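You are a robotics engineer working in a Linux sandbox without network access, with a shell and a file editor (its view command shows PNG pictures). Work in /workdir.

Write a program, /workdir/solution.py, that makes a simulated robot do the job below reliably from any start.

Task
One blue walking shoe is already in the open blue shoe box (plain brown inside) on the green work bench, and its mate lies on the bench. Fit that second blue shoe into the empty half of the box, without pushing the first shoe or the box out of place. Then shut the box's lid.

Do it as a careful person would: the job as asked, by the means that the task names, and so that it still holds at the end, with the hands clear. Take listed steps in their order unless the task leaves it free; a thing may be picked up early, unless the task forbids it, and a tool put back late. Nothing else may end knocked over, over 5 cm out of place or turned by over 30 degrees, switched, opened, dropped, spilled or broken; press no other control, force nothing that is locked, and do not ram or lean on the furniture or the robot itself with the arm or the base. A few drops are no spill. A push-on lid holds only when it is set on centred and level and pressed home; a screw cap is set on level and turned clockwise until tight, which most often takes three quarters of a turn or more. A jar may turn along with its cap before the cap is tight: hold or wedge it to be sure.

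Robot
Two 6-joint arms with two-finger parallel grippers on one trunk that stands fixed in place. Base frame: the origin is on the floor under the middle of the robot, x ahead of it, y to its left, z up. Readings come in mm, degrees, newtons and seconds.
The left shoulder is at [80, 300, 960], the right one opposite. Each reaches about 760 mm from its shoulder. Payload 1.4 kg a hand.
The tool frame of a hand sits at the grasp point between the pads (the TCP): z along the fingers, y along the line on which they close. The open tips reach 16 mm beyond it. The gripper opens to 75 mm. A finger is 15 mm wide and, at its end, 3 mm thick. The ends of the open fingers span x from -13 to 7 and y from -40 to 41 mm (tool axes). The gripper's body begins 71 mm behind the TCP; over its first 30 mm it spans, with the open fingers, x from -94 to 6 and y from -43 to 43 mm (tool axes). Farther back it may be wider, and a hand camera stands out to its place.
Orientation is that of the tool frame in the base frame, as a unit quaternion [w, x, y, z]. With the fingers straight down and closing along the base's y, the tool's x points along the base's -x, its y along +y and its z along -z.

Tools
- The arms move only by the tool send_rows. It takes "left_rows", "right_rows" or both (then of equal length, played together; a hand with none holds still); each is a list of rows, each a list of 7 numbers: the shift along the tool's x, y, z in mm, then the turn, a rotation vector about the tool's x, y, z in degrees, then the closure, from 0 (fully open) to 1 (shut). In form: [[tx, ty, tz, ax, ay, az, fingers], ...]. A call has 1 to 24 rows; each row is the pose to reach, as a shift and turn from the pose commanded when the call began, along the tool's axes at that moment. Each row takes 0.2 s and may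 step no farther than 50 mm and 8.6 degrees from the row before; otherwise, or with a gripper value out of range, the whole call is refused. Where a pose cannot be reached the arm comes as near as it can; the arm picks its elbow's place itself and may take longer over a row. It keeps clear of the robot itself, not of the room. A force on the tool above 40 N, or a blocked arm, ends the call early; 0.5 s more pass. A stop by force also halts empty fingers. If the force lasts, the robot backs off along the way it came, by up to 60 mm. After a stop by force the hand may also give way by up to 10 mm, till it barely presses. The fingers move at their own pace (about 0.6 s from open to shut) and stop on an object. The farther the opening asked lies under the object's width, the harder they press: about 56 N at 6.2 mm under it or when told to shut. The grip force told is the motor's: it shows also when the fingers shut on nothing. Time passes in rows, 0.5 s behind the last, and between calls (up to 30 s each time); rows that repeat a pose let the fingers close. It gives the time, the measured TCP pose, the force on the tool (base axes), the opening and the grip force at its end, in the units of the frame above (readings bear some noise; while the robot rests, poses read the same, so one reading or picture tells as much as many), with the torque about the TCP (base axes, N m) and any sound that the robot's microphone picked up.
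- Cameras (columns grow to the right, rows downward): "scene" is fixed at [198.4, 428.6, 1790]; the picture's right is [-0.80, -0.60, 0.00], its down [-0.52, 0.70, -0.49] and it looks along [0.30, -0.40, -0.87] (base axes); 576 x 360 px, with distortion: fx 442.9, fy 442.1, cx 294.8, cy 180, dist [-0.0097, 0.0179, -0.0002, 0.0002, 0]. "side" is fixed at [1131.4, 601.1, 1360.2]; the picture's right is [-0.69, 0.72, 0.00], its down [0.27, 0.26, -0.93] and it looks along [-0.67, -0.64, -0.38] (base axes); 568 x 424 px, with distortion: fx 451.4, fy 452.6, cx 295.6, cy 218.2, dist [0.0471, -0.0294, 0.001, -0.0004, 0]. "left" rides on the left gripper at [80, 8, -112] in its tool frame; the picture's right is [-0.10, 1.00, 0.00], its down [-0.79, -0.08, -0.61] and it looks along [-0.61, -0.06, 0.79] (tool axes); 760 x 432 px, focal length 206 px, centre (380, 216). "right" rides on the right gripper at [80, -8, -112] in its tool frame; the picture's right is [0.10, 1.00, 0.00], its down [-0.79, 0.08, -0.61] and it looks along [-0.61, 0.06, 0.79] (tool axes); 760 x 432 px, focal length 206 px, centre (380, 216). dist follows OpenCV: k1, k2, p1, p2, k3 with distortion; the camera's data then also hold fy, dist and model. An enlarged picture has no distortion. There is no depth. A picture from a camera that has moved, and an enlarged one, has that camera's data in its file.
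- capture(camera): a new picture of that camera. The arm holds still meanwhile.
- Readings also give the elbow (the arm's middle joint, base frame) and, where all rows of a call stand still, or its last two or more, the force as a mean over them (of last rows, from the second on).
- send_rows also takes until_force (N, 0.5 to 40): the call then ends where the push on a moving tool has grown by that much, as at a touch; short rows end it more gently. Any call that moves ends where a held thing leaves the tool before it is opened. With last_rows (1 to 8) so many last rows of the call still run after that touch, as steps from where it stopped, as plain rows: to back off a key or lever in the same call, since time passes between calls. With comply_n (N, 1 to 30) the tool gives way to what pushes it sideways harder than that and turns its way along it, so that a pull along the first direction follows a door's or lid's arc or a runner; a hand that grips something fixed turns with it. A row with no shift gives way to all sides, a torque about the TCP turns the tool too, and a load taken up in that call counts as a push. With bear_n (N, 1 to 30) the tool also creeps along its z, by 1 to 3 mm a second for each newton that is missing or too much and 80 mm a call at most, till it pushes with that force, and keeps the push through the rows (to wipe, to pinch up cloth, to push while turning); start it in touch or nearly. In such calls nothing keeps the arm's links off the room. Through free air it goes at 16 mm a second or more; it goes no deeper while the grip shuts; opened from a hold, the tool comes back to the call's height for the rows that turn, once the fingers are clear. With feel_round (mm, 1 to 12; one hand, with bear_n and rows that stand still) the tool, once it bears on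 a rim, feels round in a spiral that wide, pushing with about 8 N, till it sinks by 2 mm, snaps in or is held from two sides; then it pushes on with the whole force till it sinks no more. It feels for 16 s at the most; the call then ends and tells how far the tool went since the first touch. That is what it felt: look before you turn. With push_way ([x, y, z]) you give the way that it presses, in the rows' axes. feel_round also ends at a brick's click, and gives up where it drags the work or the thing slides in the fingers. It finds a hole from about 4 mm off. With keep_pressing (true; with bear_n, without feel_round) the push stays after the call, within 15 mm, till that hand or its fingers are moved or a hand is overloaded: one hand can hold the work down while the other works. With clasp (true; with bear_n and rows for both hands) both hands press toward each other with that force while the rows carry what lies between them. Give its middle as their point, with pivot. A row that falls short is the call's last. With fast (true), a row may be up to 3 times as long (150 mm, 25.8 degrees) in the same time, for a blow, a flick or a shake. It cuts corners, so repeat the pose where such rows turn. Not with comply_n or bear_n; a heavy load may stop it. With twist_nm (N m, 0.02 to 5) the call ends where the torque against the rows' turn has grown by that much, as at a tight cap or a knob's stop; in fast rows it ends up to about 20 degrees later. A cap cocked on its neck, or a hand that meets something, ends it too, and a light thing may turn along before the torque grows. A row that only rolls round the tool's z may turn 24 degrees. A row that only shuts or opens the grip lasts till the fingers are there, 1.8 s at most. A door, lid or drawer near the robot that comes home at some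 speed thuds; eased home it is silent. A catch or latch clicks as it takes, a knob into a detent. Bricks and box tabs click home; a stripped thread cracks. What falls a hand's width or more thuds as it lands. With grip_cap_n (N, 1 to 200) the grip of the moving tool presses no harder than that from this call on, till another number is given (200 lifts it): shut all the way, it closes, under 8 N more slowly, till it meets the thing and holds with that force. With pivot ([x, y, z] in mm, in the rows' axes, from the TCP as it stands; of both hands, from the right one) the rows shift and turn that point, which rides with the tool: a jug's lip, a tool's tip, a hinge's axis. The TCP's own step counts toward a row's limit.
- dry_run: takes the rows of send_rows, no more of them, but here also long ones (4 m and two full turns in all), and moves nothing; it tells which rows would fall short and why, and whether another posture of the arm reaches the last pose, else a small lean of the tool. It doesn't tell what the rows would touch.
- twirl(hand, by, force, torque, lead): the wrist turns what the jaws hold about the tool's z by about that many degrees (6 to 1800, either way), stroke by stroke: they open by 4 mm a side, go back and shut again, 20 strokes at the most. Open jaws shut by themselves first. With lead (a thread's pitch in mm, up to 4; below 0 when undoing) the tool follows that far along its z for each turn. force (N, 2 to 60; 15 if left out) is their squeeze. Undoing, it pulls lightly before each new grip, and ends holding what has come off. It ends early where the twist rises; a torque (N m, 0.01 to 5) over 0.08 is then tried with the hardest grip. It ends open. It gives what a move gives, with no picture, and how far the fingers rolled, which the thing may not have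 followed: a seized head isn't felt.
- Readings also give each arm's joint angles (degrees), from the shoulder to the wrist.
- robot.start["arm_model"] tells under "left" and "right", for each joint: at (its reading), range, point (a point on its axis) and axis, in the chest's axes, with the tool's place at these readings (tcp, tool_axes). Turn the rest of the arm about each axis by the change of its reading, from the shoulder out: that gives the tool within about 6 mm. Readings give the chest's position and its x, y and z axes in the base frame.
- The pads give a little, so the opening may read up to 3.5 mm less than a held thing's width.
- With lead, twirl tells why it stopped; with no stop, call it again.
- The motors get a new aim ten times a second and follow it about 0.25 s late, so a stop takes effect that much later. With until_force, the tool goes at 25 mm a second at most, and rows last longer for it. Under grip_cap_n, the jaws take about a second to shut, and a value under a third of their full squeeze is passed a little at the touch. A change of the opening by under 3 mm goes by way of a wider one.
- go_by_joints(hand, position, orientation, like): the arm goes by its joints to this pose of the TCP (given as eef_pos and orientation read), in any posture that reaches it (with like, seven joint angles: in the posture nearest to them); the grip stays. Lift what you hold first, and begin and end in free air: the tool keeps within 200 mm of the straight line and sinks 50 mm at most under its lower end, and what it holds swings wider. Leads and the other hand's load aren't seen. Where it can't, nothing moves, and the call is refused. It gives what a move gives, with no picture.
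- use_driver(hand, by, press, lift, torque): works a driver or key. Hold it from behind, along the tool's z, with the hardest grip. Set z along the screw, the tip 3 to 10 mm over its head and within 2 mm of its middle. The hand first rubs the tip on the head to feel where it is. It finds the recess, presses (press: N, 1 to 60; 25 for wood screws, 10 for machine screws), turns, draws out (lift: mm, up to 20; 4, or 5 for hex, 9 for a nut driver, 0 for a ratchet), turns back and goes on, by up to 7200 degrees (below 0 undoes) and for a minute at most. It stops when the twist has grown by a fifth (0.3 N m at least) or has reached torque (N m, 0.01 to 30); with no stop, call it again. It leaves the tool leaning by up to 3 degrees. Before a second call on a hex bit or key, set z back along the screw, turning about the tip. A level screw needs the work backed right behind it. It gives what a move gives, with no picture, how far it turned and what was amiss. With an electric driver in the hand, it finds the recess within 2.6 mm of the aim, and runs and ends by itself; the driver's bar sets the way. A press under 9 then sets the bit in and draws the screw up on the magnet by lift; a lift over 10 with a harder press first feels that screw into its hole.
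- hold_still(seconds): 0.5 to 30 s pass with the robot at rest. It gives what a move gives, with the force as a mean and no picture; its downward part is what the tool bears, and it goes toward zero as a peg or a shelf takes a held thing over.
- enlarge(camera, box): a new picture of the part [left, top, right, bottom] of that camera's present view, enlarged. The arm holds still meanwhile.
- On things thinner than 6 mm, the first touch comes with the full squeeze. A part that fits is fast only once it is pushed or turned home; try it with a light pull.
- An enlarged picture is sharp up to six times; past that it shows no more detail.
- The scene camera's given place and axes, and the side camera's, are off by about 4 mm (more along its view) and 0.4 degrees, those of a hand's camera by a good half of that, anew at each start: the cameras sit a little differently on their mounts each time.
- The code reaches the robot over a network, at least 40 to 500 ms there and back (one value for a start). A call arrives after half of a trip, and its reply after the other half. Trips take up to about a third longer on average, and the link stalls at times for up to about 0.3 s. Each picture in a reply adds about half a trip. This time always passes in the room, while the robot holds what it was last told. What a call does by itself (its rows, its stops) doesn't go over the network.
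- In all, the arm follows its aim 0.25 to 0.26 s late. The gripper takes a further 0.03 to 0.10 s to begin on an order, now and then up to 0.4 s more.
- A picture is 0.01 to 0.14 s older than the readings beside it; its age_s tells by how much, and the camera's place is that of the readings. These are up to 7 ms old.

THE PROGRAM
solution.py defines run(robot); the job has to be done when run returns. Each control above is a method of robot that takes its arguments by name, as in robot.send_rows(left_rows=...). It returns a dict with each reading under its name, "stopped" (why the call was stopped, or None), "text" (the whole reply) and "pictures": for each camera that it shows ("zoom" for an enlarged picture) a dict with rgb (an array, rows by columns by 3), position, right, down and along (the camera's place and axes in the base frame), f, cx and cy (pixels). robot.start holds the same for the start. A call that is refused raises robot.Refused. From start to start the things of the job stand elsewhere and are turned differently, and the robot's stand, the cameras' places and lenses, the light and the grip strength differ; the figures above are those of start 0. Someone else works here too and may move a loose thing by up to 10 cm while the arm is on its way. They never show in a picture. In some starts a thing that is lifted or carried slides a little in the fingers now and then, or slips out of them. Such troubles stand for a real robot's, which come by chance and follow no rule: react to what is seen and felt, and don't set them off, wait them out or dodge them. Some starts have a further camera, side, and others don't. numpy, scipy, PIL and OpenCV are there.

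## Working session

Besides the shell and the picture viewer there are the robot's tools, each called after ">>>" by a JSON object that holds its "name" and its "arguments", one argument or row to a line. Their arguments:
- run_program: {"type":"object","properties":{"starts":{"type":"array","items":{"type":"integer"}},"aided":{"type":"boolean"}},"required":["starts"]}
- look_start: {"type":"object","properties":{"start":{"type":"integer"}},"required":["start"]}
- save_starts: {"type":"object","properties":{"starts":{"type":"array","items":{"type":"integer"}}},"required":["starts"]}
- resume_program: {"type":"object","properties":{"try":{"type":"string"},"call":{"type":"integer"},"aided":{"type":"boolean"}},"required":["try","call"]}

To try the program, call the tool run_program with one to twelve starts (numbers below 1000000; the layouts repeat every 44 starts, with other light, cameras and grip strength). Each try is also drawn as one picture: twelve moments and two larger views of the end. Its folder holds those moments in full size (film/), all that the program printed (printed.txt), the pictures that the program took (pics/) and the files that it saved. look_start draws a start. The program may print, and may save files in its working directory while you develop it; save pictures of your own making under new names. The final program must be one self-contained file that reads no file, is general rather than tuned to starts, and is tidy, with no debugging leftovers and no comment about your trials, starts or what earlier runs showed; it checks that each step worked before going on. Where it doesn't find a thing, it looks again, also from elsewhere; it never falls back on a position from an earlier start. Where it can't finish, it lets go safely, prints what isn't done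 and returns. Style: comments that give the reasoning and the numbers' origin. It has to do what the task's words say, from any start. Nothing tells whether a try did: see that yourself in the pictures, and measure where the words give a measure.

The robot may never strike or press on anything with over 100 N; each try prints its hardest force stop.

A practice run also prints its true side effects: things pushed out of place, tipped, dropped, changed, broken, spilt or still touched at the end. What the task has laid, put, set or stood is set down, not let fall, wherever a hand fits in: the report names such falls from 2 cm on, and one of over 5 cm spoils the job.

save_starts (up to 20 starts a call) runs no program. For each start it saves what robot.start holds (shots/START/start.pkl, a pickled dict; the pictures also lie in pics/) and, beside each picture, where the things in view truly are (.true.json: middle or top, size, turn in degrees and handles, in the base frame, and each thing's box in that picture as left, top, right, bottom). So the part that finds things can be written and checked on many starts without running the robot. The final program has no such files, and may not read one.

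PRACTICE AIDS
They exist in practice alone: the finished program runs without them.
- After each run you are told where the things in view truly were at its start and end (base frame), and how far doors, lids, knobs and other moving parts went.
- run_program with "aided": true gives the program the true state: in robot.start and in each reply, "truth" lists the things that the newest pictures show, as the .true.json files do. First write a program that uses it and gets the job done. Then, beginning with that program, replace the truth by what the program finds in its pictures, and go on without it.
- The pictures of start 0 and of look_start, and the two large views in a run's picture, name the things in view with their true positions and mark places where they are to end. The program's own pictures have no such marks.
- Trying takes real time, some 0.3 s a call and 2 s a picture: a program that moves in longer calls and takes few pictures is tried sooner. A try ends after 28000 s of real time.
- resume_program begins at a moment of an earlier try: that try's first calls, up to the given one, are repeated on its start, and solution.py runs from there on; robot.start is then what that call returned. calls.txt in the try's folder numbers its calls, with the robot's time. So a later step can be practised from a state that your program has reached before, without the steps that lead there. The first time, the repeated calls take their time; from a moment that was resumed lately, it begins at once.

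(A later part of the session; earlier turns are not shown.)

View /workdir/runs/042_start106870/film.png

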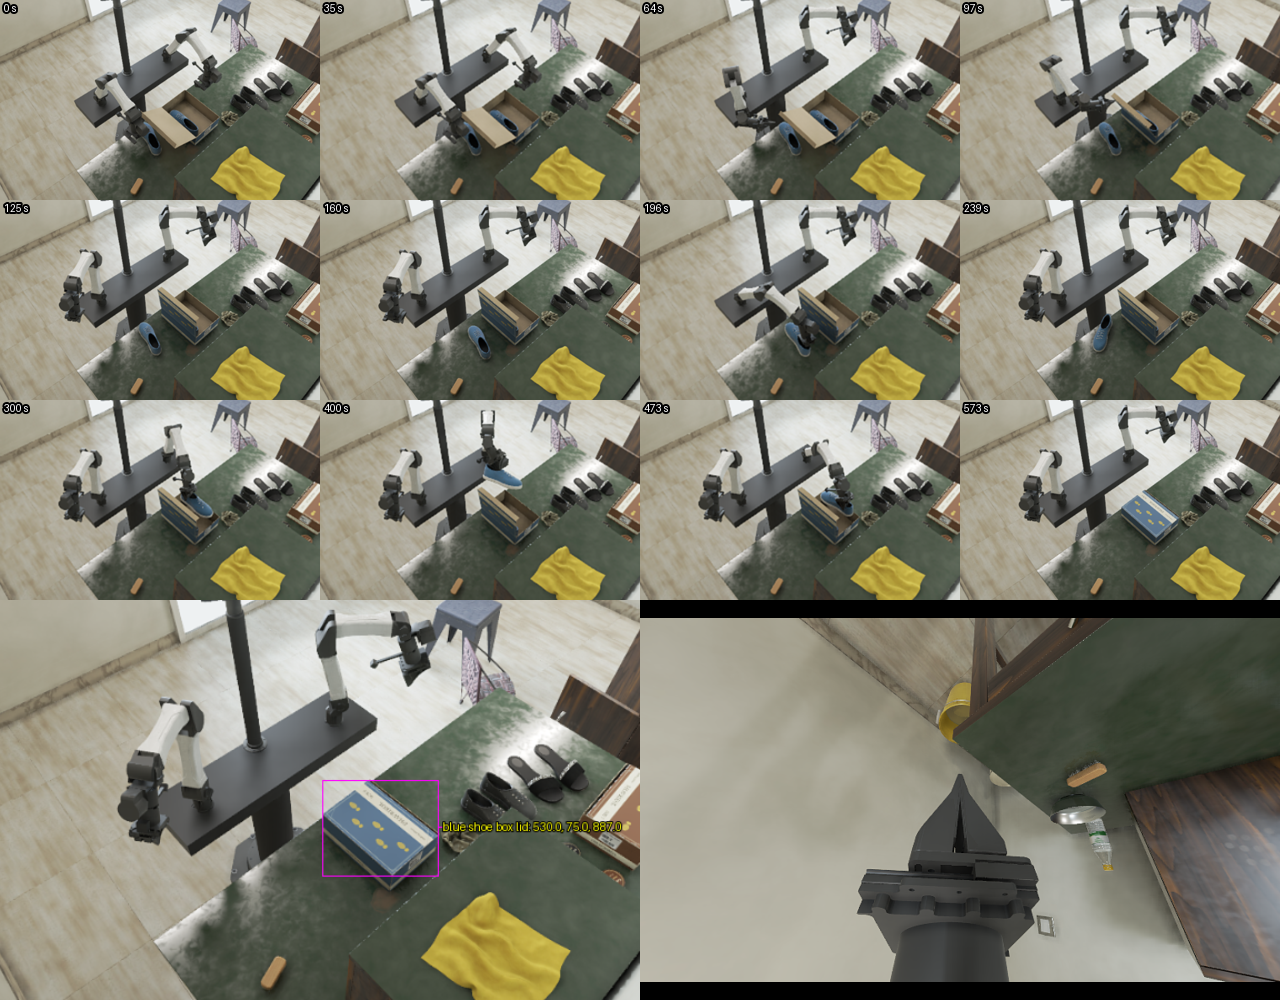

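View /workdir/runs/043_start57822/film.png

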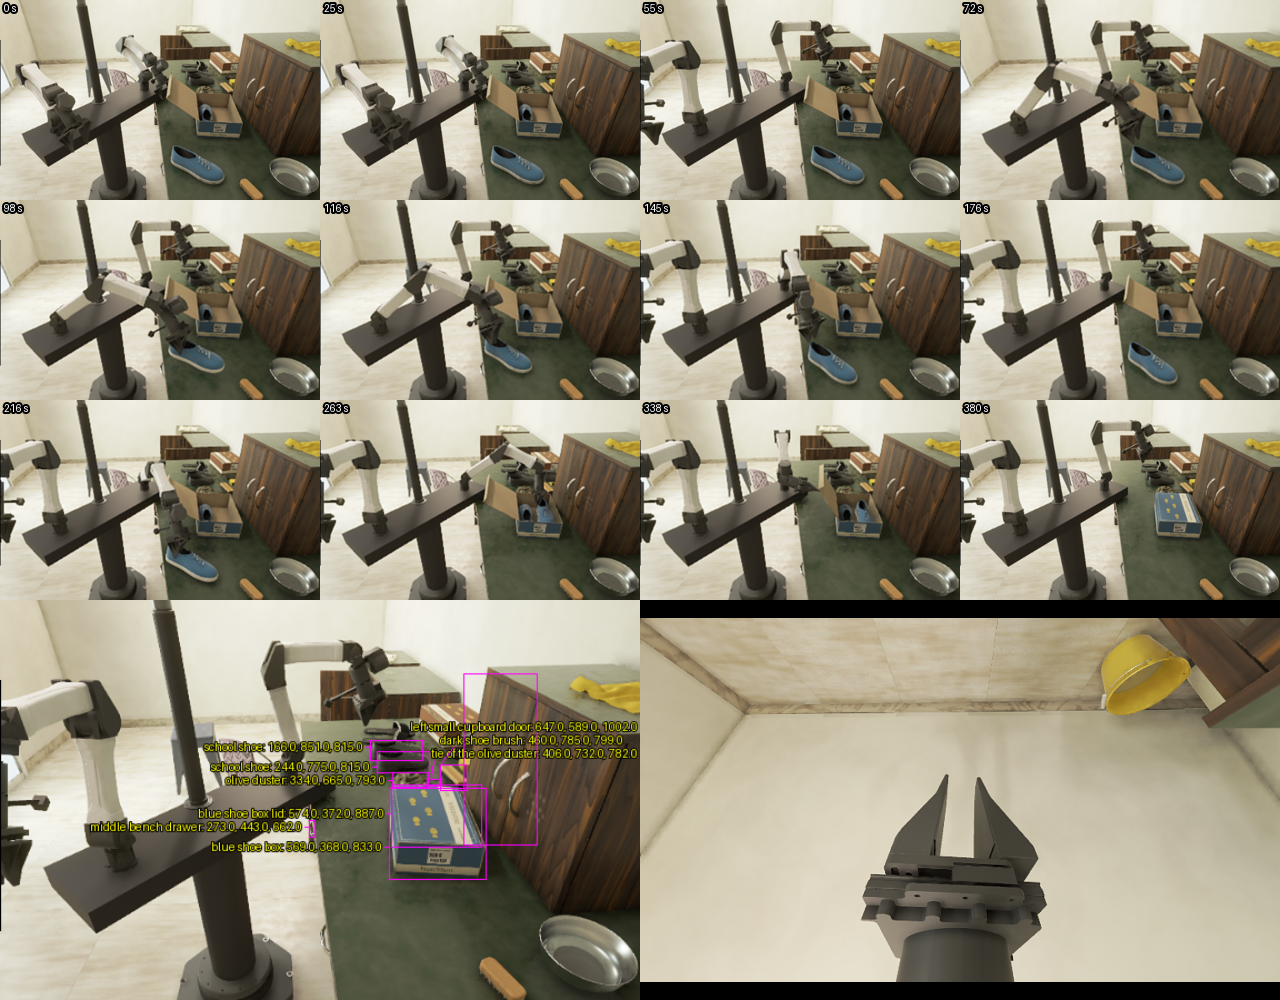

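View /workdir/runs/043_start113246/film.png

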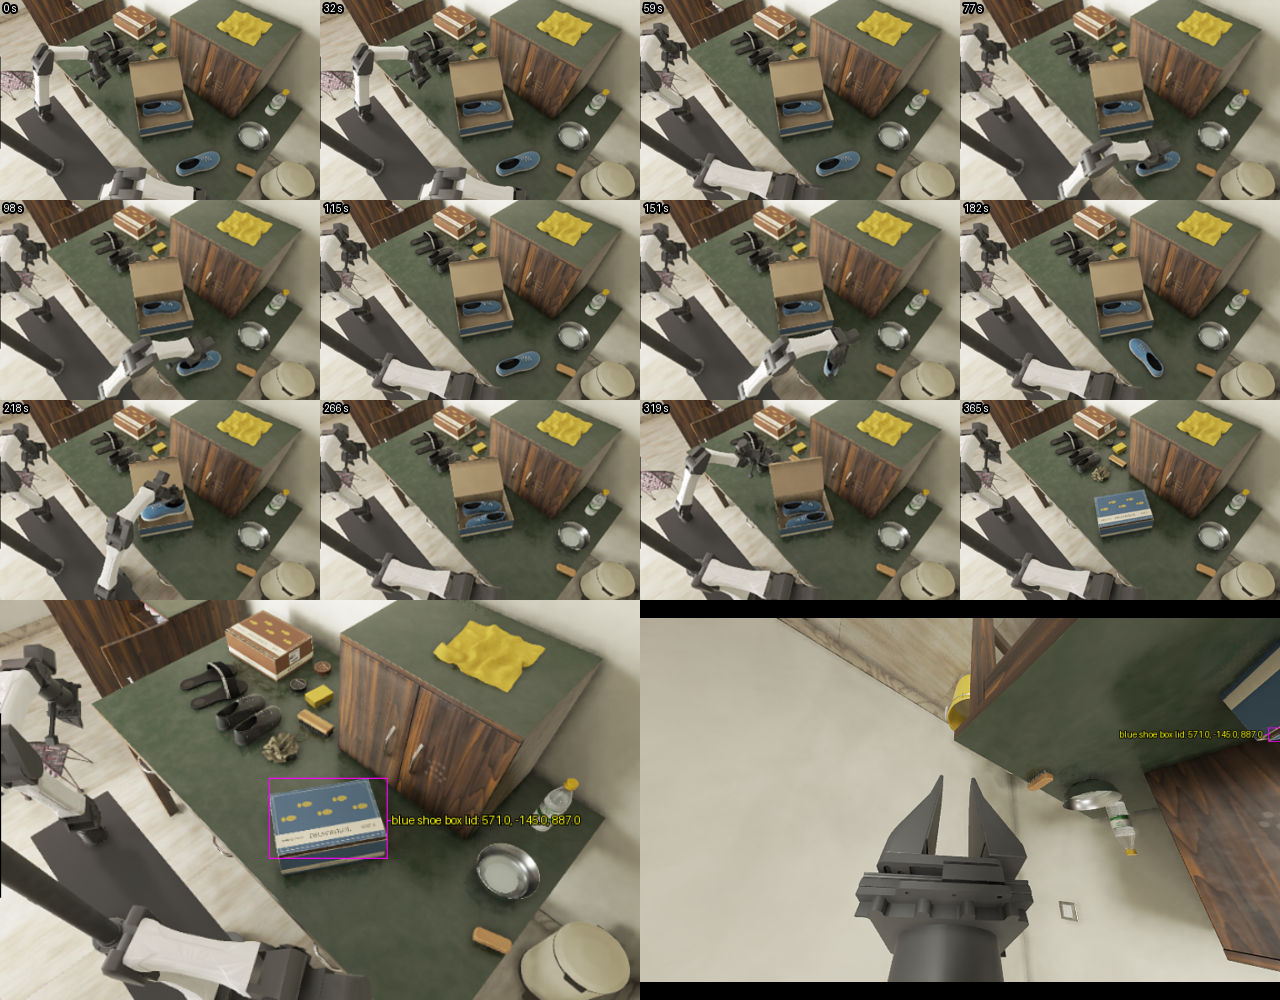

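```bash
cd /workdir; head -c 900 runs/043_start113246/calls.txt; echo; for d in runs/04[0-3]_*; do n=$(grep -c -i -E "left the tool" $d/calls.txt); t=$(grep -c -i -E "thud" $d/calls.txt); s=$(grep -c -i -E "stopped" $d/calls.txt); echo "$(basename $d) left=$n thud=$t stopped=$s same=$(cmp -s $d/solution.py solution.py && echo y || echo N)"; done | column -c 160; md5sum solution.py
```

```text
1 0.3 s capture
2 0.8 s capture
3 30.6 s hold_still
4 30.9 s enlarge
5 31.4 s enlarge
6 32.0 s capture
7 32.5 s capture
8 46.0 s hold_still
9 46.3 s enlarge
10 46.7 s enlarge
11 50.7 s send_rows
12 54.2 s send_rows
13 55.5 s hold_still
14 55.8 s enlarge
15 56.2 s enlarge
16 56.7 s enlarge
17 57.2 s enlarge
18 57.7 s enlarge
19 58.1 s enlarge
20 59.1 s capture
21 62.7 s send_rows
22 65.5 s send_rows
23 66.8 s hold_still
24 67.2 s enlarge
25 67.6 s enlarge
26 68.1 s capture
27 70.6 s send_rows
28 71.9 s hold_still
29 72.2 s enlarge
30 72.7 s enlarge
31 73.2 s capture
32 74.7 s send_rows
33 76.9 s send_rows
34 78.1 s send_rows
35 80.1 s send_rows
36 82.4 s send_rows
37 83.8 s send_rows
38 85.1 s hold_still
39 85.4 s enlarge
40 85.8 s enlarge
41 86.3 s capture
42 89.1 s send_rows
43 90.4 s hold_still
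44 90.7 s enlarge
45 91.2 s enlarge
46 91.7 s capture
47 97.8 s send_rows
48 98.8 s send_row
b72813aa050bea9afff9f39ec50e55b9  solution.pybash: column: command not found
```

```bash
cd /workdir; D=$(ls -d runs/04[0-3]_*); echo "tries: $(echo "$D" | wc -l)"; echo "same file as solution.py: $(for d in $D; do cmp -s $d/solution.py solution.py && echo y; done | wc -l)"; echo "--- all printed lines"; for d in $D; do cat $d/printed.txt; echo; done | sed -E 's/row [0-9]+/row N/' | grep . | sort | uniq -c | sort -rn; echo "--- tries with a slip out"; grep -l -E "left the tool|slipped out" runs/04[0-3]_*/printed.txt; echo "--- tries with slide / new hold"; grep -l -E "has slid|with this hold" runs/04[0-3]_*/printed.txt
```

```text
tries: 44
same file as solution.py: 44
--- all printed lines
     44 Done: both shoes are in the box, and its lid is shut.
     13 Looking again: the shoe is no longer where it was.
      4 Looking again: the right arm did not get there (stopped in row N (right hand): the held thing left the tool; the commanded pose is now the measured one).
      2 Looking again: the shoe has slid to the fingers' ends.
      1 Looking again: the shoe slipped out of the fingers.
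      1 Looking again: the arm cannot set the shoe down there with this hold.
--- tries with a slip out
runs/040_start454249/printed.txt
runs/040_start617845/printed.txt
runs/041_start260492/printed.txt
runs/041_start433531/printed.txt
--- tries with slide / new hold
runs/040_start767956/printed.txt
runs/042_start106870/printed.txt
runs/043_start113246/printed.txt
```

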